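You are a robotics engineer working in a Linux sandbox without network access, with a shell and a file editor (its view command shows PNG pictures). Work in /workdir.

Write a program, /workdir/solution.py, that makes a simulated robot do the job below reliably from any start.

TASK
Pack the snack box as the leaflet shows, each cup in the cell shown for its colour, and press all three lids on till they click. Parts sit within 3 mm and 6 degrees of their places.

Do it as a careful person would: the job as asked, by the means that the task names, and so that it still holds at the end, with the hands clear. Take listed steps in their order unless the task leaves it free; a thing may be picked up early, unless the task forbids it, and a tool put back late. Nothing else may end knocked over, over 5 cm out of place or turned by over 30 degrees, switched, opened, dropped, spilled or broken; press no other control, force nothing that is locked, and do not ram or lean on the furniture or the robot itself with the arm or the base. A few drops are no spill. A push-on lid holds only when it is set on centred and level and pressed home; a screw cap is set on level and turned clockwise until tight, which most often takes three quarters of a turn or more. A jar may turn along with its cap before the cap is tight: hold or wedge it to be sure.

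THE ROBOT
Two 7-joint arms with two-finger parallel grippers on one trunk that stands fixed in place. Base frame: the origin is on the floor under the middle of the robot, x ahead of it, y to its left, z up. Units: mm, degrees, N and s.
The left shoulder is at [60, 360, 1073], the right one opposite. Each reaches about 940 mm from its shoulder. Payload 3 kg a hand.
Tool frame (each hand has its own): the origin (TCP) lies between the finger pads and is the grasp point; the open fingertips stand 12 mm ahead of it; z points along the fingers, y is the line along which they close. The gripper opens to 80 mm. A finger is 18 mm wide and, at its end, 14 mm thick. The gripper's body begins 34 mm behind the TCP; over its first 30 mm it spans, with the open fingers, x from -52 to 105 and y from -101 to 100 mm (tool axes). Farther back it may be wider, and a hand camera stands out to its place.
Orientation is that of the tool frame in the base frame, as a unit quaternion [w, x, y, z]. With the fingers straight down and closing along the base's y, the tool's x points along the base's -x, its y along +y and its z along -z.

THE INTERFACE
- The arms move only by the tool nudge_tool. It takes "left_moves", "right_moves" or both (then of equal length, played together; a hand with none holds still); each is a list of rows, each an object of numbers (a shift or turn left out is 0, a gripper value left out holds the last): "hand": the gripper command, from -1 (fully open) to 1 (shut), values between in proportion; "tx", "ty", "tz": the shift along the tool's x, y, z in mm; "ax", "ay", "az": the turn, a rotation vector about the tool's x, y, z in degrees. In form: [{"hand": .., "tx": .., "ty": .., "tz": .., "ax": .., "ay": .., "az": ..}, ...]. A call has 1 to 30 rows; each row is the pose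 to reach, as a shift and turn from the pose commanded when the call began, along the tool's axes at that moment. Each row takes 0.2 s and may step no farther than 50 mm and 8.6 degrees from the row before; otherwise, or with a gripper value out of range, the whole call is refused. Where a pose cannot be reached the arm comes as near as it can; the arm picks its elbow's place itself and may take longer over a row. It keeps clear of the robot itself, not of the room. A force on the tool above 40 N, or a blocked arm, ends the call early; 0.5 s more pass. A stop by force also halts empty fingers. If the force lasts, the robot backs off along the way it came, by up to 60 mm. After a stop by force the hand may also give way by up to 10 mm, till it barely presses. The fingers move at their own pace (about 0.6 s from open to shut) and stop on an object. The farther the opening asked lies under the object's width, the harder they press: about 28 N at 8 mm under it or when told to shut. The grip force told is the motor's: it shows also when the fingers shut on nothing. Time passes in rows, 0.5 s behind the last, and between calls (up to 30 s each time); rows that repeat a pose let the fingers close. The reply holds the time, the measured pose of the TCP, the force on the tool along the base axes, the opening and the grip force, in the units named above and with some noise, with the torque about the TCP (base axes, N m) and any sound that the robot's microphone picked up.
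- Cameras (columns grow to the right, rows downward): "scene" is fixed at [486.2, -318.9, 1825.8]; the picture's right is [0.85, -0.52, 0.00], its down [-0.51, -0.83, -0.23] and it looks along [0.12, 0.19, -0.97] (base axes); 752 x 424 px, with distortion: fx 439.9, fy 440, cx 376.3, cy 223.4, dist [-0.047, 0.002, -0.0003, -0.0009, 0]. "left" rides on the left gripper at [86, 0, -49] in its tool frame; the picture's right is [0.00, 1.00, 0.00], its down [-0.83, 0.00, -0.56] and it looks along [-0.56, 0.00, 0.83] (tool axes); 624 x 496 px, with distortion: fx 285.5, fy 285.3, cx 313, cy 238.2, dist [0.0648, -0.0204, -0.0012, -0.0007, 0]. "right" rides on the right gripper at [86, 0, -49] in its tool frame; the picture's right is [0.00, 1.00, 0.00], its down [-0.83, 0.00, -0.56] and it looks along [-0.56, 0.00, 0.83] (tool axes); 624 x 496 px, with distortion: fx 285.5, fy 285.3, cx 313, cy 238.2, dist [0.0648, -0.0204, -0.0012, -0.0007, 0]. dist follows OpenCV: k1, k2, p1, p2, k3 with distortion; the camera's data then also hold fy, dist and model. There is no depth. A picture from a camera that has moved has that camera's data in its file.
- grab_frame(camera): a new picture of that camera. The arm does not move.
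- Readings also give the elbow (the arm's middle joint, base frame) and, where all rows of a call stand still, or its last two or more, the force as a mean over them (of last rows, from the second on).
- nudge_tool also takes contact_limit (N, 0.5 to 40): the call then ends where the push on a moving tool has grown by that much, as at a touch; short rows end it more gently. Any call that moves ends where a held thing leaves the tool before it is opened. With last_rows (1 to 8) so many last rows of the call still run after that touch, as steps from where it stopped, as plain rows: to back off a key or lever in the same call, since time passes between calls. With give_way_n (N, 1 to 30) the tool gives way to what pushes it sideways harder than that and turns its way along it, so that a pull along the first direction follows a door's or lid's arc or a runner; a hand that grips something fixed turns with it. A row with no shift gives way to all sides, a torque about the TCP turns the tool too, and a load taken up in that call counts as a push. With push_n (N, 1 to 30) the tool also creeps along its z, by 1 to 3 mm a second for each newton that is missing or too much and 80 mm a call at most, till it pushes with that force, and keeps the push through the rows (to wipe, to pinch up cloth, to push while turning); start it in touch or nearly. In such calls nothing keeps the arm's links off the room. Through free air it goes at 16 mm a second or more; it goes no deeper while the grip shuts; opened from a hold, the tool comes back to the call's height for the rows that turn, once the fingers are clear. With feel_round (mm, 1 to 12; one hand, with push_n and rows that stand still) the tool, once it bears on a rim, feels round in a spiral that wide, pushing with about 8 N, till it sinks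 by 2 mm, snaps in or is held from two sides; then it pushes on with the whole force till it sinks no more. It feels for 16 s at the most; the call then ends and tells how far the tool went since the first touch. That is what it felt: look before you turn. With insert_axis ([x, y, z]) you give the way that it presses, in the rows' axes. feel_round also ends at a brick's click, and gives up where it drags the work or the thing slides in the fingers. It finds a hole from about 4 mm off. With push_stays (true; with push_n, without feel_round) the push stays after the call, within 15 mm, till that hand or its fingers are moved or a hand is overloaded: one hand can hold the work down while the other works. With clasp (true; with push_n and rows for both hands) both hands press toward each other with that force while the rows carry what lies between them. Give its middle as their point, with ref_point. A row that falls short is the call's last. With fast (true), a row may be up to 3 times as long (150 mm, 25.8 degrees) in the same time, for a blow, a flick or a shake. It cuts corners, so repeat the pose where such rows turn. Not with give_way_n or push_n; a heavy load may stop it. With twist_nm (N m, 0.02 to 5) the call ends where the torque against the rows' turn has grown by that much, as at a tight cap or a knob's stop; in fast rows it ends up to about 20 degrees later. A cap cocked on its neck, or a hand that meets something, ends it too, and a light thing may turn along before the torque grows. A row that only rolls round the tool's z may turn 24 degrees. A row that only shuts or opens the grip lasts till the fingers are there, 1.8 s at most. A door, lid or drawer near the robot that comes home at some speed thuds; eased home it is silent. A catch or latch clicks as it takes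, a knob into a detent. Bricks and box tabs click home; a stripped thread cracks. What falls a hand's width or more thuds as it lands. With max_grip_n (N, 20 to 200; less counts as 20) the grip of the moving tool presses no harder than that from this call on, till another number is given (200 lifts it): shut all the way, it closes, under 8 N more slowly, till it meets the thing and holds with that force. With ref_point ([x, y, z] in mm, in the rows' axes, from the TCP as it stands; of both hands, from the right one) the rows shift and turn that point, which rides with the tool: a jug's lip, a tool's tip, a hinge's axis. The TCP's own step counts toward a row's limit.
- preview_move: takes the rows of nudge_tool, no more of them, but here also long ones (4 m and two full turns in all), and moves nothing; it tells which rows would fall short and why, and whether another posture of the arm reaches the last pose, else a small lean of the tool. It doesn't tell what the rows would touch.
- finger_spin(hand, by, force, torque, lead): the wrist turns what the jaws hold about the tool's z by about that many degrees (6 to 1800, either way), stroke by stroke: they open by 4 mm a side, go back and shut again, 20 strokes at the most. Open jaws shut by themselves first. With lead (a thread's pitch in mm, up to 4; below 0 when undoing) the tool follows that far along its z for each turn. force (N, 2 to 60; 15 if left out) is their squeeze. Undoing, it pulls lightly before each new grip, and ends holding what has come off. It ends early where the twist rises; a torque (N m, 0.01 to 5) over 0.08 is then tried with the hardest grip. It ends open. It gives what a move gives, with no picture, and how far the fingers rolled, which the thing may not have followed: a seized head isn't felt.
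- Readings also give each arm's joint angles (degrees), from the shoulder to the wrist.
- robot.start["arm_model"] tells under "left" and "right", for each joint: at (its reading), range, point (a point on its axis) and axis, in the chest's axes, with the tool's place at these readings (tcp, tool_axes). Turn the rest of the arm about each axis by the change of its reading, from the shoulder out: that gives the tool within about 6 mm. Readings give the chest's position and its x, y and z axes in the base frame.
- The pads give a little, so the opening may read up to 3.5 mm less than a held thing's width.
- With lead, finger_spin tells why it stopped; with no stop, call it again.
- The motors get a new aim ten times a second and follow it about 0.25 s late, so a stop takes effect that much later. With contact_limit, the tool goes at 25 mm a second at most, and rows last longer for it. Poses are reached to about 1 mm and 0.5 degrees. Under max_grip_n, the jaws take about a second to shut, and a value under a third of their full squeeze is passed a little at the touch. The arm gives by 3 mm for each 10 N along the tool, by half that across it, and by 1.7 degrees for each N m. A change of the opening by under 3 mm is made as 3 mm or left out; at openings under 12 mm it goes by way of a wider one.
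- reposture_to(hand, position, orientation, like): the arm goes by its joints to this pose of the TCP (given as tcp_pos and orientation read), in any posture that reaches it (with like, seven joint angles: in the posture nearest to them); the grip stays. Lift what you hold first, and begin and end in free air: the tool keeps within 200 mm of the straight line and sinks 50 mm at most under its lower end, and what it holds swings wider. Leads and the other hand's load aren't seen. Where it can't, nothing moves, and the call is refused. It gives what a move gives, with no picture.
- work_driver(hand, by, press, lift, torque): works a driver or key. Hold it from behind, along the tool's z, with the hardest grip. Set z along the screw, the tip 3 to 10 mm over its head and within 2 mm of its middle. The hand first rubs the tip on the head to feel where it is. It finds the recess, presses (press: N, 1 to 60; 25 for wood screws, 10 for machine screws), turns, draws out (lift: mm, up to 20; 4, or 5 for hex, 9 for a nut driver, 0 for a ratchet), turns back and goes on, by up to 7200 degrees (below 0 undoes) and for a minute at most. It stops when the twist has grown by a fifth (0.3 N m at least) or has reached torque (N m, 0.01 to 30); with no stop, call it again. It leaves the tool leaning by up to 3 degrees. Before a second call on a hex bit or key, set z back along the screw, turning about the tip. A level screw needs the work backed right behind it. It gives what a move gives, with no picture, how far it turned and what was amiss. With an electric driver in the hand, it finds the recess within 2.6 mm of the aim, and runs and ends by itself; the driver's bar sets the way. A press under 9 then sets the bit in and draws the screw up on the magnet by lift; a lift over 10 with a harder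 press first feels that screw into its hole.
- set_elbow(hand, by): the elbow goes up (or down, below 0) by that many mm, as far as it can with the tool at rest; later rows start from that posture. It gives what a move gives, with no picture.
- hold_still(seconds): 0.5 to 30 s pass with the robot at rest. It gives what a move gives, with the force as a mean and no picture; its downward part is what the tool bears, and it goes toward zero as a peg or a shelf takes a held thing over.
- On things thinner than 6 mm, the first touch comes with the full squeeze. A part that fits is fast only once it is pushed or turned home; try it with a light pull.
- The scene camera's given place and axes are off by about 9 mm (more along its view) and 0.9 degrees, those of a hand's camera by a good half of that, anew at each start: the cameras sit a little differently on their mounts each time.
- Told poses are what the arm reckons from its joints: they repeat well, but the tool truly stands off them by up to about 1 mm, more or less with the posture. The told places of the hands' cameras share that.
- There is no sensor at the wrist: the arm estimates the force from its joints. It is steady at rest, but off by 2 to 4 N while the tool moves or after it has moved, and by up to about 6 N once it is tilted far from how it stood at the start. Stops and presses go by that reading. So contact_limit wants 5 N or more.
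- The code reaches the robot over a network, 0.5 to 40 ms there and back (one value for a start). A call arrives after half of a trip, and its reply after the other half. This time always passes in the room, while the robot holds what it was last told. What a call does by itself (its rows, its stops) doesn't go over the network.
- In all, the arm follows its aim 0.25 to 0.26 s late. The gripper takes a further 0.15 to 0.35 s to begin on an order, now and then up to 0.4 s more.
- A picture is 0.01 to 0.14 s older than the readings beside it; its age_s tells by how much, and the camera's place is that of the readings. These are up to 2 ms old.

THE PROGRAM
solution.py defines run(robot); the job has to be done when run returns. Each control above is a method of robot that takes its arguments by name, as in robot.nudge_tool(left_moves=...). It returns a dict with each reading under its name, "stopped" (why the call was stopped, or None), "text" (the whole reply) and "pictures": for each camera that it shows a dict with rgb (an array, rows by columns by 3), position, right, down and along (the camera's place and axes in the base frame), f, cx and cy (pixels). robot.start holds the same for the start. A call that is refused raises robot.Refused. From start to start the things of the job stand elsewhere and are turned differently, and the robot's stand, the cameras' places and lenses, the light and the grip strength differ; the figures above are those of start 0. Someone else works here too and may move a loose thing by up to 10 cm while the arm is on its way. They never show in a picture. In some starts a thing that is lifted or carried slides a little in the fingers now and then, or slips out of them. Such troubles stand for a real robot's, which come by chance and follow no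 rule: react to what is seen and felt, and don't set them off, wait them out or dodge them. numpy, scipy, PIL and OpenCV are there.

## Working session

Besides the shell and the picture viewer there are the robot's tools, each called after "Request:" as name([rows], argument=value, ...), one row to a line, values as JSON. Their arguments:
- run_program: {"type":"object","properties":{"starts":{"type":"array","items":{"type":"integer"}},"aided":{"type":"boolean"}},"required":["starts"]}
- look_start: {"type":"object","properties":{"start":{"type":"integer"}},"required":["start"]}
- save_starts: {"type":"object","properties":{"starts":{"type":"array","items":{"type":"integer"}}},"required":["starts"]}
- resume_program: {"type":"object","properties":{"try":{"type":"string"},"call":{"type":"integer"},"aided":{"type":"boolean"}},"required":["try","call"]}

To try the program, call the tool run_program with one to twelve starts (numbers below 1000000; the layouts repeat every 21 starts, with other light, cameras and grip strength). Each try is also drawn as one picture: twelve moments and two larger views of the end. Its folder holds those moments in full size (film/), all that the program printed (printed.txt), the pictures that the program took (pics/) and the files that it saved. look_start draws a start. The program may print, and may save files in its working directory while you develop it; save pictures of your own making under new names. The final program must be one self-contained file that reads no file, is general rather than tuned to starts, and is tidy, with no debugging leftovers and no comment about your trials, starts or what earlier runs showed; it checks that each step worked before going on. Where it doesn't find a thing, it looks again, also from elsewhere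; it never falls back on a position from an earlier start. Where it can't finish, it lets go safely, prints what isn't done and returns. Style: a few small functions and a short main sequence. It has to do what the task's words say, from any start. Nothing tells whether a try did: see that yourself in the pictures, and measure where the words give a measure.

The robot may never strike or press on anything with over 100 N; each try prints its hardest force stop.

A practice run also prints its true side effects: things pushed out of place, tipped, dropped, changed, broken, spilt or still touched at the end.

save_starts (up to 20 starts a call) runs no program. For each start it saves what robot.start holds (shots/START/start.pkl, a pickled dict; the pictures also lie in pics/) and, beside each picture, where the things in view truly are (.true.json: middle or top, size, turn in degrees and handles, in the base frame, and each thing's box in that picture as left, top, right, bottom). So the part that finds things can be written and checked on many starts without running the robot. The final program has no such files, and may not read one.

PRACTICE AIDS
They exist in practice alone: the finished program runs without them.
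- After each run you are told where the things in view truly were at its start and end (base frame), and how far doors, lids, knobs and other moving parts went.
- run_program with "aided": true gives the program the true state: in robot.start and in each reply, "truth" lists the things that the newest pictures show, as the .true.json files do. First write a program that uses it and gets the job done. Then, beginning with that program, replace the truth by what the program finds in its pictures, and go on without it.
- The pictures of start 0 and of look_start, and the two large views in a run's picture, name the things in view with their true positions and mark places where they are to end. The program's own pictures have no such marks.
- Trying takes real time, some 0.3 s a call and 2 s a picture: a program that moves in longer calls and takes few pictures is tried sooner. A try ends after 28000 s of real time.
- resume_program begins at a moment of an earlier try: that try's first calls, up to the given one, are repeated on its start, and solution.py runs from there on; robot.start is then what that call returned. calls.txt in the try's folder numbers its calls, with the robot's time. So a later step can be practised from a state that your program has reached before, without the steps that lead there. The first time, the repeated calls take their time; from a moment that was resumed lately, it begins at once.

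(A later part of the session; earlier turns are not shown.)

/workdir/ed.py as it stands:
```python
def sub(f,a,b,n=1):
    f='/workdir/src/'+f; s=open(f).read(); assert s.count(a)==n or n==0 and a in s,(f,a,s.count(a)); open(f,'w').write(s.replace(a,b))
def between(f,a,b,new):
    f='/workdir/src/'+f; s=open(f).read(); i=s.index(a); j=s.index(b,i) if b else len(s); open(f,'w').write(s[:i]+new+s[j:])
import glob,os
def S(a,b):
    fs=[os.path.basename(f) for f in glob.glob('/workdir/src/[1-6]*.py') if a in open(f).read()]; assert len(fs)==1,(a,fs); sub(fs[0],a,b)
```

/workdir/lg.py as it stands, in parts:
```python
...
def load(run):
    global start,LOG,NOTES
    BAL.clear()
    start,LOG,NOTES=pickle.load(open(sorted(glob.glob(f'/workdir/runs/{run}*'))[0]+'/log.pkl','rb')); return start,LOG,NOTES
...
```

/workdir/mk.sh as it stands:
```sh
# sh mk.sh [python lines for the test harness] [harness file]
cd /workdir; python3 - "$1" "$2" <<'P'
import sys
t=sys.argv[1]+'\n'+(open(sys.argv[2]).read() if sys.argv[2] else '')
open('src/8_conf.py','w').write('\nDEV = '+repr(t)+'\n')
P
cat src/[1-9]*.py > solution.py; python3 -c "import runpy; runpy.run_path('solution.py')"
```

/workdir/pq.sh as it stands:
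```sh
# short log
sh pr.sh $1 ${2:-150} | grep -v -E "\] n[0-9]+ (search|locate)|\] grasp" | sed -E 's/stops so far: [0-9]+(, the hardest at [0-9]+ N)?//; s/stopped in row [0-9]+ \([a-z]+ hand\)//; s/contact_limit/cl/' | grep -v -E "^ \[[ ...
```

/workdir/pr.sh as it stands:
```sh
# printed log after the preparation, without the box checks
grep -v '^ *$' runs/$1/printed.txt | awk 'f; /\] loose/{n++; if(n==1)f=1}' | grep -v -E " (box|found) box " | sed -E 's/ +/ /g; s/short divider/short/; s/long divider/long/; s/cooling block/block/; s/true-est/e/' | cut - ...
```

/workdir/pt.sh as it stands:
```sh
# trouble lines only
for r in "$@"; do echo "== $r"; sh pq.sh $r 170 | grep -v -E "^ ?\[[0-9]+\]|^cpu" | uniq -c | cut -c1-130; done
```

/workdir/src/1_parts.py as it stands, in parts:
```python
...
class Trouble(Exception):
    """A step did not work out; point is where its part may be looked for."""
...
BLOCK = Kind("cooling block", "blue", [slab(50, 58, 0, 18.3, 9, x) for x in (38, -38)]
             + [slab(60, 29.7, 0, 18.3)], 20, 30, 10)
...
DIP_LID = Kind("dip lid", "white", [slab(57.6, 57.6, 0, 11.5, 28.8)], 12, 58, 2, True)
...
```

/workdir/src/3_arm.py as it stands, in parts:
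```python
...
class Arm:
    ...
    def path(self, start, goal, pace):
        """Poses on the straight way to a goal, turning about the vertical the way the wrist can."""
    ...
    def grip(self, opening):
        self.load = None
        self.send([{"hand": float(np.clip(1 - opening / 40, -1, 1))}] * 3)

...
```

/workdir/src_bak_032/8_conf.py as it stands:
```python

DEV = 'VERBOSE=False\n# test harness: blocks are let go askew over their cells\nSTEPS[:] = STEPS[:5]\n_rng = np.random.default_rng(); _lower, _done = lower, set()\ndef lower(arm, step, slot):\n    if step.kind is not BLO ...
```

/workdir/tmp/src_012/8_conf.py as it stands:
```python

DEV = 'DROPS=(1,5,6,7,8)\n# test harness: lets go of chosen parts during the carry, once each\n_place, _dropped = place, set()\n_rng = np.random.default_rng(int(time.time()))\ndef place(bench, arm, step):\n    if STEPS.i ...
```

Request:
run_program(starts=[2,5,8,11,13,20,3,9], aided=true)

```text
start 2: the program ran to its end; ended at 587 s after 348 calls; force stops 0; side effects: none; picture: runs/037_start2/film.png
truly, at the start (base frame, mm): snack box middle [662.0, 85.0, 767.0], turned -101.0 degrees; cooling block middle [562.0, 459.0, 758.0], turned -59.0 degrees; cooling block middle [568.0, 353.0, 758.0], turned -90.0 degrees; cooling block middle [569.0, 265.0, 758.0], turned -90.0 degrees; short divider middle [560.0, -145.0, 772.0], turned 0.0 degrees; short divider middle [560.0, -185.0, 772.0], turned 0.0 degrees; long divider middle [600.0, -105.0, 762.0], turned 0.0 degrees; pepper cup middle [606.0, -330.0, 770.0], turned -90.0 degrees; cucumber cup middle [705.0, -149.0, 770.0], turned -2.0 degrees; cheese cup middle [606.0, -247.0, 770.0], turned -90.0 degrees; olive cup middle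 [467.0, -257.0, 766.0], turned -121.0 degrees; hummus pot middle [674.0, -223.0, 770.0], turned 91.0 degrees; hummus pot middle [690.0, -330.0, 770.0], turned -90.0 degrees; dip lid middle [889.0, -263.0, 746.0], turned 10.0 degrees; dip lid middle [826.0, -350.0, 751.0], turned 99.0 degrees; snack box lid middle [750.0, 355.0, 778.0], turned 84.0 degrees
truly, at the end (base frame, mm): snack box middle [630.0, 58.0, 767.0], turned -102.0 degrees; cooling block middle [616.0, -6.0, 754.0], turned -102.0 degrees; cooling block middle [629.0, 59.0, 754.0], turned -102.0 degrees; cooling block middle [642.0, 124.0, 754.0], turned -103.0 degrees; short divider middle [623.0, 26.0, 768.0], turned 168.0 degrees; short divider middle [637.0, 90.0, 768.0], turned 168.0 degrees; long divider middle [630.0, 59.0, 778.0], turned 78.0 degrees; pepper cup middle [606.0, -330.0, 770.0], turned -90.0 degrees; cucumber cup middle [705.0, -149.0, 770.0], turned -2.0 degrees; cheese cup middle [606.0, -247.0, 770.0], turned -90.0 degrees; olive cup middle [676.0, 115.0, 786.0], turned 1.0 degrees; hummus pot middle [674.0, -223.0, 770.0], turned 91.0 degrees; hummus pot middle [690.0, -330.0, 770.0], turned -90.0 degrees; dip lid middle [889.0, -263.0, 746.0], turned 10.0 degrees; dip lid middle [826.0, -350.0, 751.0], turned 99.0 degrees; snack box lid middle [750.0, 355.0, 778.0], turned 84.0 degrees

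start 5: the program ran to its end; ended at 1377 s after 659 calls; force stops 2, the hardest at 40 N; side effects: none; picture: runs/037_start5/film.png
truly, at the start (base frame, mm): snack box middle [722.0, 107.0, 767.0], turned 178.0 degrees; cooling block middle [673.0, 461.0, 758.0], turned -97.0 degrees; cooling block middle [663.0, 374.0, 758.0], turned -97.0 degrees; cooling block middle [652.0, 287.0, 758.0], turned -97.0 degrees; short divider middle [653.0, -162.0, 772.0], turned 0.0 degrees; short divider middle [654.0, -202.0, 772.0], turned 0.0 degrees; long divider middle [693.0, -122.0, 762.0], turned 0.0 degrees; pepper cup middle [700.0, -347.0, 770.0], turned -90.0 degrees; cucumber cup middle [585.0, -252.0, 770.0], turned -140.0 degrees; cheese cup middle [780.0, -269.0, 770.0], turned 31.0 degrees; olive cup middle [616.0, -347.0, 770.0], turned -90.0 degrees; hummus pot middle [778.0, -174.0, 770.0], turned -68.0 degrees; hummus pot middle [784.0, -346.0, 770.0], turned -90.0 degrees; dip lid middle [876.0, -37.0, 746.0], turned 110.0 degrees; dip lid middle [872.0, -346.0, 754.0], turned -90.0 degrees; snack box lid middle [833.0, 353.0, 778.0], turned -97.0 degrees
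truly, at the end (base frame, mm): snack box middle [656.0, 10.0, 767.0], turned 179.0 degrees; cooling block middle [722.0, 8.0, 754.0], turned 179.0 degrees; cooling block middle [656.0, 9.0, 754.0], turned 179.0 degrees; cooling block middle [590.0, 11.0, 754.0], turned 178.0 degrees; short divider middle [689.0, 9.0, 768.0], turned -91.0 degrees; short divider middle [623.0, 10.0, 768.0], turned 89.0 degrees; long divider middle [656.0, 9.0, 778.0], turned 179.0 degrees; pepper cup middle [700.0, -347.0, 770.0], turned -90.0 degrees; cucumber cup middle [585.0, -252.0, 770.0], turned -140.0 degrees; cheese cup middle [780.0, -269.0, 770.0], turned 30.0 degrees; olive cup middle [591.0, 45.0, 786.0], turned -96.0 degrees; hummus pot middle [778.0, -172.0, 770.0], turned -71.0 degrees; hummus pot middle [784.0, -346.0, 770.0], turned -90.0 degrees; dip lid middle [876.0, -37.0, 746.0], turned 110.0 degrees; dip lid middle [872.0, -346.0, 754.0], turned -90.0 degrees; snack box lid middle [833.0, 353.0, 778.0], turned -97.0 degrees

start 8: the program ran to its end; ended at 574 s after 339 calls; force stops 0; side effects: none; picture: runs/037_start8/film.png
truly, at the start (base frame, mm): snack box middle [716.0, 8.0, 767.0], turned 6.0 degrees; cooling block middle [585.0, 388.0, 758.0], turned -114.0 degrees; cooling block middle [601.0, 292.0, 758.0], turned -90.0 degrees; cooling block middle [585.0, 173.0, 758.0], turned 45.0 degrees; short divider middle [610.0, -195.0, 772.0], turned 0.0 degrees; short divider middle [610.0, -235.0, 772.0], turned 0.0 degrees; long divider middle [650.0, -155.0, 762.0], turned 0.0 degrees; pepper cup middle [629.0, -395.0, 770.0], turned 118.0 degrees; cucumber cup middle [521.0, -300.0, 767.0], turned -6.0 degrees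; cheese cup middle [656.0, -297.0, 770.0], turned -90.0 degrees; olive cup middle [770.0, -208.0, 770.0], turned -130.0 degrees; hummus pot middle [740.0, -297.0, 770.0], turned -90.0 degrees; hummus pot middle [740.0, -380.0, 770.0], turned -90.0 degrees; dip lid middle [862.0, -303.0, 754.0], turned -179.0 degrees; dip lid middle [827.0, -380.0, 754.0], turned -90.0 degrees; snack box lid middle [773.0, 292.0, 778.0], turned -90.0 degrees
truly, at the end (base frame, mm): snack box middle [650.0, 17.0, 767.0], turned 5.0 degrees; cooling block middle [584.0, 12.0, 754.0], turned -175.0 degrees; cooling block middle [650.0, 18.0, 754.0], turned -175.0 degrees; cooling block middle [714.0, 24.0, 754.0], turned 5.0 degrees; short divider middle [683.0, 20.0, 768.0], turned 95.0 degrees; short divider middle [616.0, 14.0, 768.0], turned 95.0 degrees; long divider middle [650.0, 18.0, 778.0], turned 5.0 degrees; pepper cup middle [629.0, -395.0, 770.0], turned 118.0 degrees; cucumber cup middle [521.0, -300.0, 767.0], turned -6.0 degrees; cheese cup middle [656.0, -297.0, 770.0], turned -90.0 degrees; olive cup middle [719.0, -10.0, 786.0], turned -140.0 degrees; hummus pot middle [740.0, -297.0, 770.0], turned -90.0 degrees; hummus pot middle [740.0, -380.0, 770.0], turned -90.0 degrees; dip lid middle [862.0, -303.0, 754.0], turned -179.0 degrees; dip lid middle [827.0, -380.0, 754.0], turned -90.0 degrees; snack box lid middle [773.0, 292.0, 778.0], turned -90.0 degrees

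start 11: the program ran to its end; ended at 481 s after 284 calls; force stops 0; side effects: none; picture: runs/037_start11/film.png
truly, at the start (base frame, mm): snack box middle [702.0, 63.0, 767.0], turned 82.0 degrees; cooling block middle [630.0, 432.0, 758.0], turned -95.0 degrees; cooling block middle [623.0, 344.0, 758.0], turned -95.0 degrees; cooling block middle [616.0, 256.0, 758.0], turned -95.0 degrees; short divider middle [617.0, -150.0, 772.0], turned 1.0 degrees; short divider middle [618.0, -190.0, 772.0], turned 1.0 degrees; long divider middle [656.0, -109.0, 762.0], turned 1.0 degrees; pepper cup middle [668.0, -333.0, 770.0], turned -89.0 degrees; cucumber cup middle [582.0, -252.0, 770.0], turned -89.0 degrees; cheese cup middle [666.0, -250.0, 770.0], turned -89.0 degrees; olive cup middle [584.0, -335.0, 770.0], turned -89.0 degrees; hummus pot middle [750.0, -248.0, 770.0], turned -89.0 degrees; hummus pot middle [752.0, -331.0, 770.0], turned -89.0 degrees; dip lid middle [832.0, -232.0, 754.0], turned 61.0 degrees; dip lid middle [875.0, -337.0, 752.0], turned 4.0 degrees; snack box lid middle [795.0, 330.0, 778.0], turned -95.0 degrees
truly, at the end (base frame, mm): snack box middle [646.0, 36.0, 767.0], turned 82.0 degrees; cooling block middle [637.0, -29.0, 754.0], turned -97.0 degrees; cooling block middle [646.0, 37.0, 754.0], turned -98.0 degrees; cooling block middle [655.0, 102.0, 754.0], turned -98.0 degrees; short divider middle [642.0, 3.0, 768.0], turned -8.0 degrees; short divider middle [651.0, 69.0, 768.0], turned -8.0 degrees; long divider middle [646.0, 36.0, 778.0], turned -98.0 degrees; pepper cup middle [668.0, -333.0, 770.0], turned -89.0 degrees; cucumber cup middle [582.0, -252.0, 770.0], turned -89.0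 degrees; cheese cup middle [666.0, -250.0, 770.0], turned -89.0 degrees; olive cup middle [687.0, 97.0, 786.0], turned -111.0 degrees; hummus pot middle [750.0, -248.0, 770.0], turned -89.0 degrees; hummus pot middle [752.0, -331.0, 770.0], turned -89.0 degrees; dip lid middle [832.0, -232.0, 754.0], turned 61.0 degrees; dip lid middle [875.0, -337.0, 752.0], turned 4.0 degrees; snack box lid middle [795.0, 330.0, 778.0], turned -95.0 degrees

start 13: the program ran to its end; ended at 866 s after 454 calls; force stops 0; side effects: none; picture: runs/037_start13/film.png
truly, at the start (base frame, mm): snack box middle [719.0, -65.0, 767.0], turned -12.0 degrees; cooling block middle [656.0, 335.0, 758.0], turned -89.0 degrees; cooling block middle [659.0, 247.0, 758.0], turned -89.0 degrees; cooling block middle [661.0, 159.0, 758.0], turned -89.0 degrees; short divider middle [643.0, -265.0, 772.0], turned 2.0 degrees; short divider middle [644.0, -305.0, 772.0], turned 2.0 degrees; long divider middle [681.0, -224.0, 762.0], turned 2.0 degrees; pepper cup middle [784.0, -280.0, 770.0], turned -73.0 degrees; cucumber cup middle [608.0, -368.0, 770.0], turned -88.0 degrees; cheese cup middle [707.0, -366.0, 770.0], turned -88.0 degrees; olive cup middle [610.0, -451.0, 770.0], turned -88.0 degrees; hummus pot middle [694.0, -448.0, 770.0], turned 104.0 degrees; hummus pot middle [778.0, -446.0, 770.0], turned -88.0 degrees; dip lid middle [901.0, -338.0, 754.0], turned -178.0 degrees; dip lid middle [854.0, -469.0, 754.0], turned 16.0 degrees; snack box lid middle [831.0, 251.0, 778.0], turned -89.0 degrees
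truly, at the end (base frame, mm): snack box middle [661.0, -6.0, 767.0], turned 3.0 degrees; cooling block middle [727.0, -3.0, 754.0], turned -177.0 degrees; cooling block middle [660.0, -5.0, 754.0], turned -177.0 degrees; cooling block middle [595.0, -9.0, 754.0], turned -177.0 degrees; short divider middle [628.0, -8.0, 768.0], turned 93.0 degrees; short divider middle [694.0, -5.0, 768.0], turned 93.0 degrees; long divider middle [661.0, -6.0, 778.0], turned 3.0 degrees; pepper cup middle [784.0, -280.0, 770.0], turned -73.0 degrees; cucumber cup middle [608.0, -368.0, 770.0], turned -88.0 degrees; cheese cup middle [707.0, -366.0, 770.0], turned -88.0 degrees; olive cup middle [593.0, 25.0, 786.0], turned -80.0 degrees; hummus pot middle [694.0, -448.0, 770.0], turned 104.0 degrees; hummus pot middle [778.0, -446.0, 770.0], turned -88.0 degrees; dip lid middle [901.0, -338.0, 754.0], turned -178.0 degrees; dip lid middle [854.0, -469.0, 754.0], turned 16.0 degrees; snack box lid middle [831.0, 251.0, 778.0], turned -89.0 degrees

start 20: the program ran to its end; ended at 683 s after 383 calls; force stops 0; side effects: none; picture: runs/037_start20/film.png
truly, at the start (base frame, mm): snack box middle [683.0, 13.0, 767.0], turned 108.0 degrees; cooling block middle [468.0, 404.0, 758.0], turned -66.0 degrees; cooling block middle [503.0, 305.0, 758.0], turned -90.0 degrees; cooling block middle [491.0, 171.0, 757.0], turned -20.0 degrees; short divider middle [510.0, -195.0, 772.0], turned 0.0 degrees; short divider middle [510.0, -235.0, 772.0], turned 0.0 degrees; long divider middle [550.0, -155.0, 762.0], turned 0.0 degrees; pepper cup middle [556.0, -380.0, 770.0], turned -90.0 degrees; cucumber cup middle [472.0, -297.0, 770.0], turned -90.0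 degrees; cheese cup middle [556.0, -297.0, 770.0], turned -90.0 degrees; olive cup middle [449.0, -381.0, 770.0], turned -69.0 degrees; hummus pot middle [640.0, -297.0, 770.0], turned -90.0 degrees; hummus pot middle [659.0, -229.0, 770.0], turned -3.0 degrees; dip lid middle [761.0, -275.0, 754.0], turned 117.0 degrees; dip lid middle [728.0, -380.0, 754.0], turned -90.0 degrees; snack box lid middle [675.0, 305.0, 778.0], turned -90.0 degrees
truly, at the end (base frame, mm): snack box middle [671.0, 26.0, 767.0], turned 108.0 degrees; cooling block middle [690.0, -37.0, 754.0], turned -72.0 degrees; cooling block middle [671.0, 26.0, 754.0], turned -72.0 degrees; cooling block middle [651.0, 89.0, 754.0], turned 107.0 degrees; short divider middle [681.0, -6.0, 768.0], turned 18.0 degrees; short divider middle [661.0, 58.0, 768.0], turned 18.0 degrees; long divider middle [670.0, 26.0, 778.0], turned 108.0 degrees; pepper cup middle [556.0, -380.0, 770.0], turned -90.0 degrees; cucumber cup middle [472.0, -297.0, 770.0], turned -90.0 degrees; cheese cup middle [556.0, -297.0, 770.0], turned -90.0 degrees; olive cup middle [682.0, 100.0, 786.0], turned -126.0 degrees; hummus pot middle [640.0, -297.0, 770.0], turned -90.0 degrees; hummus pot middle [659.0, -229.0, 770.0], turned -3.0 degrees; dip lid middle [761.0, -275.0, 754.0], turned 117.0 degrees; dip lid middle [728.0, -380.0, 754.0], turned -90.0 degrees; snack box lid middle [675.0, 305.0, 778.0], turned -90.0 degrees

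start 3: the program ran to its end; ended at 475 s after 278 calls; force stops 0; side effects: none; picture: runs/037_start3/film.png
truly, at the start (base frame, mm): snack box middle [604.0, 59.0, 767.0], turned -179.0 degrees; cooling block middle [453.0, 443.0, 758.0], turned -90.0 degrees; cooling block middle [453.0, 355.0, 758.0], turned -90.0 degrees; cooling block middle [391.0, 221.0, 757.0], turned -13.0 degrees; short divider middle [440.0, -168.0, 772.0], turned 4.0 degrees; short divider middle [443.0, -207.0, 772.0], turned 4.0 degrees; long divider middle [477.0, -125.0, 762.0], turned 4.0 degrees; pepper cup middle [498.0, -349.0, 770.0], turned -86.0 degrees; cucumber cup middle [409.0, -272.0, 770.0], turned -86.0 degrees; cheese cup middle [493.0, -266.0, 770.0], turned -86.0 degrees; olive cup middle [414.0, -355.0, 770.0], turned -86.0 degrees; hummus pot middle [564.0, -192.0, 770.0], turned -98.0 degrees; hummus pot middle [572.0, -294.0, 770.0], turned -130.0 degrees; dip lid middle [709.0, -256.0, 752.0], turned 169.0 degrees; dip lid middle [669.0, -338.0, 754.0], turned -86.0 degrees; snack box lid middle [625.0, 355.0, 778.0], turned -90.0 degrees
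truly, at the end (base frame, mm): snack box middle [605.0, 57.0, 767.0], turned -179.0 degrees; cooling block middle [539.0, 55.0, 754.0], turned -179.0 degrees; cooling block middle [605.0, 58.0, 754.0], turned -179.0 degrees; cooling block middle [671.0, 58.0, 754.0], turned 2.0 degrees; short divider middle [572.0, 56.0, 768.0], turned 91.0 degrees; short divider middle [638.0, 58.0, 768.0], turned -89.0 degrees; long divider middle [605.0, 57.0, 778.0], turned 2.0 degrees; pepper cup middle [498.0, -349.0, 770.0], turned -86.0 degrees; cucumber cup middle [409.0, -272.0, 770.0], turned -86.0 degrees; cheese cup middle [493.0, -267.0, 770.0], turned -86.0 degrees; olive cup middle [672.0, 25.0, 786.0], turned -100.0 degrees; hummus pot middle [564.0, -192.0, 770.0], turned -98.0 degrees; hummus pot middle [572.0, -294.0, 770.0], turned -129.0 degrees; dip lid middle [709.0, -256.0, 752.0], turned 169.0 degrees; dip lid middle [669.0, -338.0, 754.0], turned -86.0 degrees; snack box lid middle [625.0, 355.0, 778.0], turned -90.0 degrees

start 9: the program ran to its end; ended at 581 s after 345 calls; force stops 0; side effects: none; picture: runs/037_start9/film.png
truly, at the start (base frame, mm): snack box middle [677.0, -29.0, 767.0], turned -56.0 degrees; cooling block middle [508.0, 372.0, 758.0], turned -23.0 degrees; cooling block middle [553.0, 255.0, 758.0], turned -90.0 degrees; cooling block middle [496.0, 137.0, 758.0], turned -11.0 degrees; short divider middle [560.0, -245.0, 772.0], turned 0.0 degrees; short divider middle [560.0, -285.0, 772.0], turned 0.0 degrees; long divider middle [600.0, -205.0, 762.0], turned 0.0 degrees; pepper cup middle [643.0, -444.0, 770.0], turned 138.0 degrees; cucumber cup middle [522.0, -347.0, 770.0], turned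 -90.0 degrees; cheese cup middle [666.0, -362.0, 770.0], turned -179.0 degrees; olive cup middle [501.0, -450.0, 770.0], turned -47.0 degrees; hummus pot middle [702.0, -260.0, 770.0], turned -19.0 degrees; hummus pot middle [746.0, -426.0, 770.0], turned 90.0 degrees; dip lid middle [814.0, -344.0, 754.0], turned -98.0 degrees; dip lid middle [824.0, -453.0, 751.0], turned -30.0 degrees; snack box lid middle [725.0, 255.0, 778.0], turned -90.0 degrees
truly, at the end (base frame, mm): snack box middle [652.0, -23.0, 767.0], turned -55.0 degrees; cooling block middle [690.0, -77.0, 754.0], turned -56.0 degrees; cooling block middle [652.0, -22.0, 754.0], turned -55.0 degrees; cooling block middle [614.0, 32.0, 754.0], turned 125.0 degrees; short divider middle [633.0, 5.0, 768.0], turned -145.0 degrees; short divider middle [671.0, -49.0, 768.0], turned 35.0 degrees; long divider middle [652.0, -22.0, 778.0], turned -55.0 degrees; pepper cup middle [643.0, -444.0, 770.0], turned 138.0 degrees; cucumber cup middle [522.0, -347.0, 770.0], turned -90.0 degrees; cheese cup middle [666.0, -362.0, 770.0], turned -179.0 degrees; olive cup middle [641.0, 51.0, 786.0], turned 43.0 degrees; hummus pot middle [702.0, -260.0, 770.0], turned -19.0 degrees; hummus pot middle [746.0, -426.0, 770.0], turned 90.0 degrees; dip lid middle [814.0, -344.0, 754.0], turned -98.0 degrees; dip lid middle [824.0, -453.0, 751.0], turned -30.0 degrees; snack box lid middle [725.0, 255.0, 778.0], turned -90.0 degrees
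```

```bash
cd /workdir; sh pt.sh 037_start2 037_start5 037_start8 037_start11 037_start13 037_start20 037_start3 037_start9; sh pr.sh 037_start5 210 | grep -B7 -A2 "^ \[.*at 40 N"
```

```text
== 037_start2
      1 TEST drop short [-17.9 -51.7 -0. ]
      1 short: TEST
      1 TEST drop short [-22.5 -82.7 -0. ]
      1 short: TEST
      1 TEST drop long [ -23.7 -132.4 -0. ]
      1 long: TEST
      1 The box is packed and all three lids have clicked.
== 037_start5
      1 TEST drop short [-18.1 -86. -0. ]
      1 short: TEST
      1 TEST drop short [ 20.1 -138. -0. ]
      1 short: TEST
      1 short: it is no longer where it was
      1 block: it is no longer where it was
      1 TEST drop long [ 36.2 -124.6 -0. ]
      1 long: TEST
      1 long: the box had to be moved away from it
      1 long: the fingers did not get round it
      1 long: : the force on the tool passed its limit at 40 N (the readings are from after the stop); the commanded pose is now t
      1 long: it had to be drawn clear first
      1 long: the box had to be moved away from it
      1 long: it had to be drawn clear first
      1 long: the fingers did not get round it
      1 long: : the force on the tool passed its limit at 40 N (the readings are from after the stop); the commanded pose is now t
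      1 long: the fingers did not get round it
      1 long: it had to be drawn clear first
      1 The box is packed and all three lids have clicked.
== 037_start8
      1 TEST drop short [ -3.9 -142.6 -0. ]
      1 short: TEST
      1 TEST drop short [-56.6 9.6 0. ]
      1 short: TEST
      1 TEST drop long [ 0.2 -21.2 -0. ]
      1 long: TEST
      1 The box is packed and all three lids have clicked.
== 037_start11
      1 TEST drop long [ 10. -128.5 -0. ]
      1 long: TEST
      1 The box is packed and all three lids have clicked.
== 037_start13
      1 TEST drop short [-18.2 -95.4 -0. ]
      1 short: TEST
      1 short: it is no longer where it was
      1 short: it slipped out of the right hand
      1 short: it does not go into its place
      1 TEST drop long [ 14.5 -147.4 -0. ]
      1 long: TEST
      1 The box is packed and all three lids have clicked.
== 037_start20
      1 TEST drop short [-44.5 -77. -0. ]
      1 short: TEST
      3 short: it had to be drawn clear first
      1 TEST drop long [-25.3 -37.4 -0. ]
      1 long: TEST
      1 The box is packed and all three lids have clicked.
== 037_start3
      1 TEST drop short [-60.3 -83.3 -0. ]
      1 short: TEST
      1 TEST drop long [-33.5 -48.3 -0. ]
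      1 long: TEST
      1 The box is packed and all three lids have clicked.
== 037_start9
      1 TEST drop short [ -66.9 -123.8 -0. ]
      1 short: TEST
      1 TEST drop short [-37.1 -13.1 0. ]
      1 short: TEST
      1 TEST drop long [ -38.8 -141.6 -0. ]
      1 long: TEST
      1 The box is packed and all three lids have clicked.
long: the fingers did not get round it
[402] n89 search long (694.7,-96.1,740.0) y-0.0 t0.0 sup [0.01, 0.03, 0.02] | e [ 1.3 -0.9 -7.8] y2.0 t108
[402] n90 stray long (695.5,-108.8,752.4) y-178.3 t111.9 sup [0.99, 0.99, 0.98] | e [ 1. -0.9 -1.3] y2.0 t108
[404] n91 locate long (695.8,-109.0,752.3) y-178.1 t112.0 sup [0.97] off [ 0.3 0.2 -0.1 -0.1 -0. -0.1] | e [ 0.7 -0.7 -1.2] y2.0 t108
[404] plan 177.0
[404] drag 106.0 [40.1 44.6 0. ]
 [407] right t796.9 {'contact_limit': 6} [695.8, -96.3, 763.6] F [-0.7, -0.2, -0.4] open 0.0 17.0 stopped in row 19 (right hand) TOUCH
 [409] right t800.7 {'push_n': 5, 'contact_limit': 22} [727.7, -60.3, 752.8] F [-1.7, 0.2, 1.5] open 0.0 0.0 stopped in row 12 (right hand): the force on the tool passed its limit at 40 N (the readings are from
long: stopped in row 12 (right hand): the force on the tool passed its limit at 40 N (the readings are from after the stop); the commanded pose is now the measured one
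[423] n94 search long (695.0,-96.1,740.0) y-0.0 t0.0 sup [0.01, 0.01, 0.02] | e [ 4. 4.1 -7.8] y1.0 t107
--
[495] n114 stray long (652.7,-104.3,741.6) y-179.6 t93.6 sup [0.99, 0.99, 0.99] | e [ 0.4 -0.5 0.3] y0.0 t90
[497] n115 locate long (652.8,-104.3,741.7) y-179.8 t93.5 sup [0.95] off [ 0.1 -0.1 -0.1 0.1 0.1 0. ] | e [ 0.3 -0.4 0.1] y0.0 t90
[497] plan 11.0
[500] n116 pick long (654.2,-104.4,742.2) y-179.7 t93.3 sup [0.88, 0.96] | e [-1.1 -0.4 -0.4] y0.0 t90
 [502] right t1037.6 {'contact_limit': 7} [569.3, -90.4, 760.3] F [-0.1, -1.8, -0.3] open 41.0 0.2 stopped in row 21 (right hand) TOUCH
 [503] right t1038.9 {'contact_limit': 7} [569.2, -90.6, 760.2] F [-0.3, -2.9, 0.8] open 41.0 0.2 stopped in row 4 (right hand) TOUCH
long: the fingers did not get round it
 [504] right t1039.8 {} [569.0, -90.6, 760.4] F [0.0, 0.2, 1.8] open 51.0 0.2 stopped in row 1 (right hand): the force on the tool passed its limit at 40 N (the readings are from after the stop)
long: stopped in row 1 (right hand): the force on the tool passed its limit at 40 N (the readings are from after the stop); the commanded pose is now the measured one
[519] n119 search long (652.6,-90.5,740.0) y-0.0 t0.0 sup [0.01, 0.02, 0.02] | e [ 0.4 -0.5 -12.8] y0.0 t90
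```

```bash
cd /workdir && cat > tmp/e.py <<'E'
import sys; sys.path.insert(0,'/workdir')
from ed import *
S('''        self.joints = reply[f"{self.side}_joint angles"]
''','''        self.joints, self.squeeze = reply[f"{self.side}_joint angles"], reply[f"{self.side}_gripper_force"]
''')
S('''    arm.grip(arm.opening + (7 if arm.load and arm.load.kind is BLOCK else 10))
''','''    if arm.load or arm.squeeze > 3:
        arm.grip(arm.opening + (7 if arm.load and arm.load.kind is BLOCK else 10))
''')
E
python3 tmp/e.py; cat > flip.txt <<'E'
# test harness: the first dip lid is turned upside down by a handover and set down again
_locate, _hand_over, _flipped = locate, hand_over, []
def locate(bench, kind):
    arm, view, T = _locate(bench, kind)
    if kind is DIP_LID and not _flipped and _rng.random() < FLIP:
        _flipped.append(0); print("TEST flip"); T = T @ kind.inverted
    return arm, view, T
def hand_over(bench, giver, kind, *a):
    arm = _hand_over(bench, giver, kind, *a)
    if kind is DIP_LID and _flipped == [0]:
        _flipped.append(1); raise Trouble("TEST flipped")
    return arm
E
cat over.txt flip.txt > both.txt; sh mk.sh "VERBOSE=False; FLIP=.7; SLIDE={12:.3,13:.3,14:.3}; POW=1.5; FAR=110; DROP={7:.3,8:.3,9:.3,10:.3,11:.3,12:.3,13:.3,14:.6}" both.txt
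```

```text
(no output)
```

Request:
run_program(starts=[1,7,15,18,4,12], aided=true)

```text
start 1: the program ran to its end; ended at 1153 s after 687 calls; force stops 0; side effects: none; picture: runs/038_start1/film.png
truly, at the start (base frame, mm): snack box middle [661.0, 0.0, 767.0], turned 8.0 degrees; cooling block middle [566.0, 359.0, 758.0], turned -75.0 degrees; cooling block middle [564.0, 247.0, 758.0], turned -90.0 degrees; cooling block middle [564.0, 159.0, 758.0], turned -90.0 degrees; short divider middle [560.0, -245.0, 772.0], turned 0.0 degrees; short divider middle [560.0, -285.0, 772.0], turned 0.0 degrees; long divider middle [600.0, -205.0, 762.0], turned 0.0 degrees; pepper cup middle [613.0, -451.0, 770.0], turned -40.0 degrees; cucumber cup middle [522.0, -347.0, 770.0], turned -90.0 degrees; cheese cup middle [606.0, -347.0, 770.0], turned -90.0 degrees; olive cup middle [508.0, -437.0, 770.0], turned -25.0 degrees; hummus pot middle [678.0, -330.0, 770.0], turned -6.0 degrees; hummus pot middle [690.0, -430.0, 770.0], turned -90.0 degrees; dip lid middle [865.0, -341.0, 746.0], turned -58.0 degrees; dip lid middle [777.0, -430.0, 754.0], turned -90.0 degrees; snack box lid middle [736.0, 247.0, 778.0], turned -90.0 degrees
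truly, at the end (base frame, mm): snack box middle [662.0, 2.0, 767.0], turned 8.0 degrees; cooling block middle [596.0, -8.0, 754.0], turned -172.0 degrees; cooling block middle [663.0, 2.0, 754.0], turned -173.0 degrees; cooling block middle [726.0, 11.0, 754.0], turned -172.0 degrees; short divider middle [629.0, -3.0, 768.0], turned 98.0 degrees; short divider middle [694.0, 6.0, 768.0], turned 98.0 degrees; long divider middle [662.0, 2.0, 778.0], turned 8.0 degrees; pepper cup middle [723.0, 44.0, 786.0], turned -27.0 degrees; cucumber cup middle [600.0, -40.0, 786.0], turned -22.0 degrees; cheese cup middle [592.0, 26.0, 786.0], turned -87.0 degrees; olive cup middle [731.0, -23.0, 786.0], turned 28.0 degrees; hummus pot middle [667.0, -32.0, 786.0], turned -3.0 degrees; hummus pot middle [657.0, 35.0, 786.0], turned -73.0 degrees; dip lid middle [657.0, 35.0, 805.0], turned 155.0 degrees; dip lid middle [667.0, -32.0, 805.0], turned -176.0 degrees; snack box lid middle [662.0, 1.0, 815.0], turned 8.0 degrees

start 7: the program ran to its end; ended at 1114 s after 672 calls; force stops 0; side effects: none; picture: runs/038_start7/film.png
truly, at the start (base frame, mm): snack box middle [732.0, -69.0, 767.0], turned -166.0 degrees; cooling block middle [644.0, 336.0, 758.0], turned -87.0 degrees; cooling block middle [608.0, 254.0, 758.0], turned -86.0 degrees; cooling block middle [667.0, 125.0, 758.0], turned -178.0 degrees; short divider middle [660.0, -245.0, 772.0], turned 0.0 degrees; short divider middle [660.0, -285.0, 772.0], turned 0.0 degrees; long divider middle [700.0, -205.0, 762.0], turned 0.0 degrees; pepper cup middle [706.0, -430.0, 770.0], turned -90.0 degrees; cucumber cup middle [622.0, -347.0, 770.0], turned -90.0 degrees; cheese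 cup middle [706.0, -347.0, 770.0], turned -90.0 degrees; olive cup middle [595.0, -433.0, 770.0], turned -34.0 degrees; hummus pot middle [802.0, -324.0, 770.0], turned -165.0 degrees; hummus pot middle [821.0, -438.0, 770.0], turned -159.0 degrees; dip lid middle [937.0, -333.0, 751.0], turned 120.0 degrees; dip lid middle [926.0, -434.0, 752.0], turned 176.0 degrees; snack box lid middle [821.0, 258.0, 778.0], turned -87.0 degrees
truly, at the end (base frame, mm): snack box middle [663.0, -12.0, 767.0], turned -179.0 degrees; cooling block middle [598.0, -14.0, 754.0], turned -179.0 degrees; cooling block middle [664.0, -12.0, 754.0], turned -179.0 degrees; cooling block middle [728.0, -11.0, 754.0], turned -179.0 degrees; short divider middle [631.0, -13.0, 768.0], turned 91.0 degrees; short divider middle [696.0, -11.0, 768.0], turned 91.0 degrees; long divider middle [663.0, -12.0, 778.0], turned 1.0 degrees; pepper cup middle [729.0, 22.0, 786.0], turned -83.0 degrees; cucumber cup middle [598.0, -47.0, 786.0], turned -118.0 degrees; cheese cup middle [597.0, 20.0, 786.0], turned -116.0 degrees; olive cup middle [730.0, -43.0, 786.0], turned -32.0 degrees; hummus pot middle [664.0, -46.0, 786.0], turned -162.0 degrees; hummus pot middle [663.0, 20.0, 786.0], turned -152.0 degrees; dip lid middle [664.0, -46.0, 805.0], turned 25.0 degrees; dip lid middle [663.0, 20.0, 805.0], turned -10.0 degrees; snack box lid middle [663.0, -12.0, 815.0], turned 1.0 degrees

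start 15: the program ran to its end; ended at 1342 s after 792 calls; force stops 0; side effects: none; picture: runs/038_start15/film.png
truly, at the start (base frame, mm): snack box middle [681.0, 78.0, 767.0], turned -153.0 degrees; cooling block middle [535.0, 450.0, 758.0], turned 50.0 degrees; cooling block middle [563.0, 344.0, 758.0], turned -86.0 degrees; cooling block middle [569.0, 256.0, 758.0], turned -86.0 degrees; short divider middle [560.0, -145.0, 772.0], turned 0.0 degrees; short divider middle [560.0, -185.0, 772.0], turned 0.0 degrees; long divider middle [600.0, -105.0, 762.0], turned 0.0 degrees; pepper cup middle [606.0, -330.0, 770.0], turned -90.0 degrees; cucumber cup middle [689.0, -162.0, 770.0], turned 27.0 degrees; cheese cup middle [606.0, -247.0, 770.0], turned -90.0 degrees; olive cup middle [522.0, -330.0, 770.0], turned -90.0 degrees; hummus pot middle [496.0, -239.0, 770.0], turned -81.0 degrees; hummus pot middle [681.0, -319.0, 770.0], turned 88.0 degrees; dip lid middle [796.0, -224.0, 754.0], turned -124.0 degrees; dip lid middle [771.0, -344.0, 754.0], turned -117.0 degrees; snack box lid middle [734.0, 356.0, 778.0], turned -86.0 degrees
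truly, at the end (base frame, mm): snack box middle [644.0, 44.0, 767.0], turned -153.0 degrees; cooling block middle [585.0, 14.0, 754.0], turned 27.0 degrees; cooling block middle [644.0, 44.0, 754.0], turned -153.0 degrees; cooling block middle [703.0, 74.0, 754.0], turned -153.0 degrees; short divider middle [615.0, 29.0, 768.0], turned 117.0 degrees; short divider middle [674.0, 59.0, 768.0], turned 117.0 degrees; long divider middle [645.0, 44.0, 778.0], turned 27.0 degrees; pepper cup middle [688.0, 103.0, 786.0], turned 148.0 degrees; cucumber cup middle [601.0, -16.0, 786.0], turned 40.0 degrees; cheese cup middle [572.0, 43.0, 786.0], turned -94.0 degrees; olive cup middle [718.0, 44.0, 786.0], turned -58.0 degrees; hummus pot middle [660.0, 15.0, 786.0], turned -39.0 degrees; hummus pot middle [629.0, 73.0, 786.0], turned 112.0 degrees; dip lid middle [660.0, 15.0, 806.0], turned -44.0 degrees; dip lid middle [629.0, 74.0, 806.0], turned -39.0 degrees; snack box lid middle [645.0, 43.0, 815.0], turned 27.0 degrees

start 18: the program ran to its end; ended at 1481 s after 894 calls; force stops 0; side effects: none; picture: runs/038_start18/film.png
truly, at the start (base frame, mm): snack box middle [480.0, 4.0, 767.0], turned -143.0 degrees; cooling block middle [413.0, 393.0, 758.0], turned -26.0 degrees; cooling block middle [418.0, 280.0, 758.0], turned -82.0 degrees; cooling block middle [430.0, 193.0, 758.0], turned -82.0 degrees; short divider middle [415.0, -201.0, 772.0], turned 2.0 degrees; short divider middle [416.0, -241.0, 772.0], turned 2.0 degrees; long divider middle [454.0, -160.0, 762.0], turned 2.0 degrees; pepper cup middle [466.0, -385.0, 770.0], turned -88.0 degrees; cucumber cup middle [380.0, -304.0, 770.0], turned -88.0 degrees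; cheese cup middle [569.0, -207.0, 770.0], turned -65.0 degrees; olive cup middle [356.0, -396.0, 770.0], turned -97.0 degrees; hummus pot middle [469.0, -310.0, 770.0], turned -152.0 degrees; hummus pot middle [550.0, -382.0, 770.0], turned -88.0 degrees; dip lid middle [662.0, -270.0, 754.0], turned -109.0 degrees; dip lid middle [662.0, -405.0, 752.0], turned -174.0 degrees; snack box lid middle [588.0, 304.0, 778.0], turned -82.0 degrees
truly, at the end (base frame, mm): snack box middle [484.0, 4.0, 767.0], turned -143.0 degrees; cooling block middle [431.0, -35.0, 754.0], turned -143.0 degrees; cooling block middle [484.0, 4.0, 754.0], turned -143.0 degrees; cooling block middle [536.0, 45.0, 754.0], turned -143.0 degrees; short divider middle [458.0, -16.0, 768.0], turned 127.0 degrees; short divider middle [510.0, 23.0, 768.0], turned 127.0 degrees; long divider middle [484.0, 4.0, 778.0], turned 37.0 degrees; pepper cup middle [517.0, 70.0, 786.0], turned -46.0 degrees; cucumber cup middle [452.0, -62.0, 786.0], turned -144.0 degrees; cheese cup middle [411.0, -9.0, 786.0], turned -53.0 degrees; olive cup middle [556.0, 17.0, 786.0], turned -96.0 degrees; hummus pot middle [504.0, -23.0, 786.0], turned 150.0 degrees; hummus pot middle [463.0, 31.0, 786.0], turned -45.0 degrees; dip lid middle [504.0, -23.0, 805.0], turned -77.0 degrees; dip lid middle [463.0, 31.0, 806.0], turned -30.0 degrees; snack box lid middle [484.0, 4.0, 815.0], turned 37.0 degrees

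start 4: the program ran to its end; ended at 1040 s after 620 calls; force stops 0; side effects: none; picture: runs/038_start4/film.png
truly, at the start (base frame, mm): snack box middle [639.0, 77.0, 767.0], turned -72.0 degrees; cooling block middle [522.0, 455.0, 758.0], turned -87.0 degrees; cooling block middle [553.0, 358.0, 758.0], turned -92.0 degrees; cooling block middle [550.0, 270.0, 758.0], turned -92.0 degrees; short divider middle [545.0, -147.0, 772.0], turned 1.0 degrees; short divider middle [545.0, -187.0, 772.0], turned 1.0 degrees; long divider middle [584.0, -107.0, 762.0], turned 1.0 degrees; pepper cup middle [594.0, -332.0, 770.0], turned -89.0 degrees; cucumber cup middle [659.0, -171.0, 770.0], turned -179.0 degrees; cheese cup middle [592.0, -249.0, 770.0], turned -89.0 degrees; olive cup middle [510.0, -333.0, 770.0], turned -89.0 degrees; hummus pot middle [676.0, -247.0, 770.0], turned -89.0 degrees; hummus pot middle [684.0, -348.0, 770.0], turned 55.0 degrees; dip lid middle [760.0, -226.0, 754.0], turned 53.0 degrees; dip lid middle [765.0, -329.0, 754.0], turned -89.0 degrees; snack box lid middle [725.0, 352.0, 778.0], turned -92.0 degrees
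truly, at the end (base frame, mm): snack box middle [639.0, 80.0, 767.0], turned -72.0 degrees; cooling block middle [660.0, 16.0, 754.0], turned -71.0 degrees; cooling block middle [640.0, 79.0, 754.0], turned -71.0 degrees; cooling block middle [617.0, 142.0, 754.0], turned -72.0 degrees; short divider middle [650.0, 49.0, 768.0], turned 18.0 degrees; short divider middle [630.0, 111.0, 768.0], turned 18.0 degrees; long divider middle [640.0, 80.0, 778.0], turned 108.0 degrees; pepper cup middle [588.0, 132.0, 786.0], turned -76.0 degrees; cucumber cup middle [691.0, 28.0, 786.0], turned -175.0 degrees; cheese cup middle [629.0, 7.0, 786.0], turned -86.0 degrees; olive cup middle [650.0, 154.0, 786.0], turned -109.0 degrees; hummus pot middle [671.0, 90.0, 786.0], turned -85.0 degrees; hummus pot middle [609.0, 69.0, 786.0], turned 83.0 degrees; dip lid middle [671.0, 90.0, 806.0], turned 56.0 degrees; dip lid middle [609.0, 69.0, 805.0], turned -134.0 degrees; snack box lid middle [639.0, 80.0, 815.0], turned 109.0 degrees

start 12: the program ran to its end; ended at 1689 s after 982 calls; force stops 0; side effects: none; picture: runs/038_start12/film.png
truly, at the start (base frame, mm): snack box middle [518.0, 10.0, 767.0], turned 111.0 degrees; cooling block middle [421.0, 396.0, 758.0], turned -90.0 degrees; cooling block middle [421.0, 308.0, 758.0], turned -90.0 degrees; cooling block middle [421.0, 220.0, 758.0], turned -90.0 degrees; short divider middle [410.0, -195.0, 772.0], turned 0.0 degrees; short divider middle [410.0, -235.0, 772.0], turned 0.0 degrees; long divider middle [450.0, -155.0, 762.0], turned 0.0 degrees; pepper cup middle [461.0, -399.0, 770.0], turned -55.0 degrees; cucumber cup middle [364.0, -288.0, 770.0], turned -85.0 degrees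; cheese cup middle [528.0, -213.0, 770.0], turned -70.0 degrees; olive cup middle [357.0, -395.0, 770.0], turned -28.0 degrees; hummus pot middle [527.0, -307.0, 770.0], turned 167.0 degrees; hummus pot middle [540.0, -380.0, 770.0], turned -90.0 degrees; dip lid middle [663.0, -297.0, 754.0], turned -12.0 degrees; dip lid middle [646.0, -398.0, 753.0], turned -101.0 degrees; snack box lid middle [593.0, 307.0, 778.0], turned -90.0 degrees
truly, at the end (base frame, mm): snack box middle [528.0, 15.0, 767.0], turned 111.0 degrees; cooling block middle [551.0, -47.0, 754.0], turned -68.0 degrees; cooling block middle [527.0, 14.0, 754.0], turned -68.0 degrees; cooling block middle [503.0, 77.0, 754.0], turned -68.0 degrees; short divider middle [541.0, -16.0, 768.0], turned 21.0 degrees; short divider middle [517.0, 46.0, 768.0], turned 21.0 degrees; long divider middle [529.0, 15.0, 778.0], turned 111.0 degrees; pepper cup middle [474.0, 65.0, 786.0], turned 9.0 degrees; cucumber cup middle [582.0, -34.0, 786.0], turned -57.0 degrees; cheese cup middle [521.0, -59.0, 786.0], turned -76.0 degrees; olive cup middle [535.0, 89.0, 786.0], turned 37.0 degrees; hummus pot middle [497.0, 2.0, 786.0], turned -58.0 degrees; hummus pot middle [558.0, 26.0, 786.0], turned -74.0 degrees; dip lid middle [497.0, 2.0, 805.0], turned -57.0 degrees; dip lid middle [558.0, 26.0, 806.0], turned 62.0 degrees; snack box lid middle [528.0, 14.0, 815.0], turned -69.0 degrees
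```

```bash
cd /workdir; sh pt.sh 038_start1 038_start7 038_start15 038_start18 038_start4 038_start12 | grep -v ": TEST$"; cat tol.py; ls runs/038_start1; tail -c 1500 runs/038_start1/calls.txt
```

```text
== 038_start1
      1 cucumber cup: the fingers missed it
      1 TEST flip
      1 dip lid: TEST flipped
      1 TEST drop dip lid [ 18.4 -28.4 -0. ]
      1 dip lid: it slipped out of the left hand
      1 TEST slide dip lid [-3.9 0. 1.3 0. -6.5 0. ]
      1 dip lid: it did not click
      1 The box is packed and all three lids have clicked.
== 038_start7
      1 TEST drop cheese cup [ 26.5 -89.9 -0. ]
      1 TEST drop cucumber cup [ 6.3 -90.1 -0. ]
      1 hummus pot: it slipped out of the right hand
      1 TEST flip
      1 dip lid: it had to be drawn clear first
      1 TEST drop dip lid [-17.2 -83.4 0. ]
      1 TEST drop dip lid [ 35.4 -61.3 -0. ]
      1 TEST slide box lid [ 3.5 0. 0.4 0. -10.6 0. ]
      1 The box is packed and all three lids have clicked.
== 038_start15
      1 cheese cup: it is no longer where it was
      1 TEST drop cheese cup [ 31.7 -79.9 -0. ]
      1 cheese cup: the fingers did not get round it
      1 cheese cup: it had to be laid aside first
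      1 TEST drop pepper cup [ -18.9 -101.7 -0. ]
      1 pepper cup: it had to be laid aside first
      1 TEST flip
      1 dip lid: : the arm was blocked; the commanded pose is now the measured one
      1 TEST drop dip lid [ -4. -15.6 0. ]
      1 TEST drop dip lid [ 7.9 -23.2 -0. ]
      1 TEST slide box lid [-2.5 0. 1.4 0. 4.5 0. ]
      1 The box is packed and all three lids have clicked.
== 038_start18
      1 TEST drop cucumber cup [-0.9 -3.2 -0. ]
      1 TEST drop pepper cup [ -2.3 -20.7 -0. ]
      1 pepper cup: it had to be laid aside first
      1 pepper cup: it slipped out of the left hand
      1 pepper cup: it had to be laid aside first
      1 pepper cup: it slipped out of the left hand
      1 pepper cup: it had to be laid aside first
      1 pepper cup: it slipped out of the left hand
      1 pepper cup: it had to be laid aside first
      1 pepper cup: it slipped out of the left hand
      1 pepper cup: it had to be laid aside first
      1 TEST drop hummus pot [ 19.1 -91.1 -0. ]
      1 TEST flip
      1 dip lid: TEST flipped
      1 dip lid: it is no longer where it was
      1 TEST slide dip lid [ -3.4 0. 1.9 0. -10.8 0. ]
      1 dip lid: it did not click
      1 The box is packed and all three lids have clicked.
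== 038_start4
      2 hummus pot: it slipped out of the right hand
      1 TEST flip
      1 dip lid: TEST flipped
      1 TEST drop box lid [15.7 50.9 -0. ]
      1 The box is packed and all three lids have clicked.
== 038_start12
      1 TEST drop cheese cup [ 0. -0.4 -0. ]
      1 TEST drop cucumber cup [-18.3 -21.5 -0. ]
      1 cucumber cup: it had to be laid aside first
      1 TEST drop pepper cup [ -0.8 -77.2 -0. ]
      1 pepper cup: it had to be laid aside first
      1 TEST drop hummus pot [ -2.9 -31.5 -0. ]
      1 hummus pot: it had to be laid aside first
      2 hummus pot: it had to be drawn clear first
      1 TEST flip
      1 dip lid: TEST flipped
      1 TEST drop dip lid [ -1.8 -32.4 0. ]
      1 TEST drop box lid [ 4.5 20.1 -0. ]
      1 The box is packed and all three lids have clicked.
# each line: start | box x y yaw | blocks | shorts | long | pepper | cucumber | cheese | olive | pots | dip lids | lid
import sys,numpy as np
S=[[(-66.3,0),(0,0),(66.3,0)],[(33,0),(-33,0)],[(0,0)],[(-66.3,-33.3)],[(66.3,33.3)],[(66.3,-33.3)],[(-66.3,33.3)],[(0,33.3),(0,-33.3)],[(0,33.3),(0,-33.3)],[(0,0)]]
N='block short long pepper cucumber cheese olive pot dip lid'.split()
for line in sys.stdin:
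    s,b,*g=line.split('|'); x,y,a=map(float,b.split()); best=None
    for flip in (0,180):
        c,sn=np.cos(np.radians(a+flip)),np.sin(np.radians(a+flip)); e=[]
        for n,slots,t in zip(N,S,g):
            for p in np.array(t.split(),float).reshape(-1,2)-(x,y):
                q=np.array([c*p[0]+sn*p[1],-sn*p[0]+c*p[1]]); e.append((round(float(min(np.linalg.norm(q-k) for k in slots)),1),n))
        if best is None or max(e)<max(best): best=e
    print(s,len(best),'parts, worst',sorted(best)[::-1][:2])
calls.txt
film
film.png
log.pkl
pics
printed.txt
solution.py
 nudge_tool
626 1053.0 s grab_frame
627 1056.1 s nudge_tool
628 1056.1 s grab_frame
629 1057.5 s nudge_tool
630 1058.4 s nudge_tool
631 1061.7 s nudge_tool
632 1063.2 s nudge_tool
633 1065.1 s nudge_tool
634 1066.8 s nudge_tool
635 1068.3 s nudge_tool
636 1069.3 s nudge_tool
637 1070.6 s nudge_tool
638 1072.5 s nudge_tool
639 1072.5 s grab_frame
640 1073.8 s nudge_tool
641 1073.8 s grab_frame
642 1077.6 s nudge_tool
643 1082.3 s nudge_tool
644 1083.2 s nudge_tool
645 1083.2 s grab_frame
646 1084.2 s nudge_tool
647 1086.3 s nudge_tool
648 1087.6 s nudge_tool
649 1089.1 s nudge_tool
650 1091.0 s nudge_tool
651 1092.3 s nudge_tool
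652 1096.4 s nudge_tool
653 1098.1 s nudge_tool
654 1099.8 s nudge_tool
655 1101.5 s nudge_tool
656 1102.8 s nudge_tool
657 1103.8 s nudge_tool
658 1105.5 s nudge_tool
659 1108.4 s nudge_tool
660 1108.4 s grab_frame
661 1111.1 s nudge_tool
662 1111.1 s grab_frame
663 1113.1 s nudge_tool
664 1113.1 s grab_frame
665 1115.1 s nudge_tool
666 1116.0 s nudge_tool
667 1119.3 s nudge_tool
668 1120.8 s nudge_tool
669 1122.2 s nudge_tool
670 1126.3 s nudge_tool
671 1127.2 s nudge_tool
672 1127.2 s grab_frame
673 1128.1 s nudge_tool
674 1130.2 s nudge_tool
675 1131.7 s nudge_tool
676 1133.3 s nudge_tool
677 1134.8 s nudge_tool
678 1135.9 s nudge_tool
679 1140.1 s nudge_tool
680 1141.2 s nudge_tool
681 1142.2 s nudge_tool
682 1144.0 s nudge_tool
683 1146.2 s nudge_tool
684 1146.2 s grab_frame
685 1151.0 s nudge_tool
686 1151.9 s nudge_tool
687 1152.8 s nudge_tool
```

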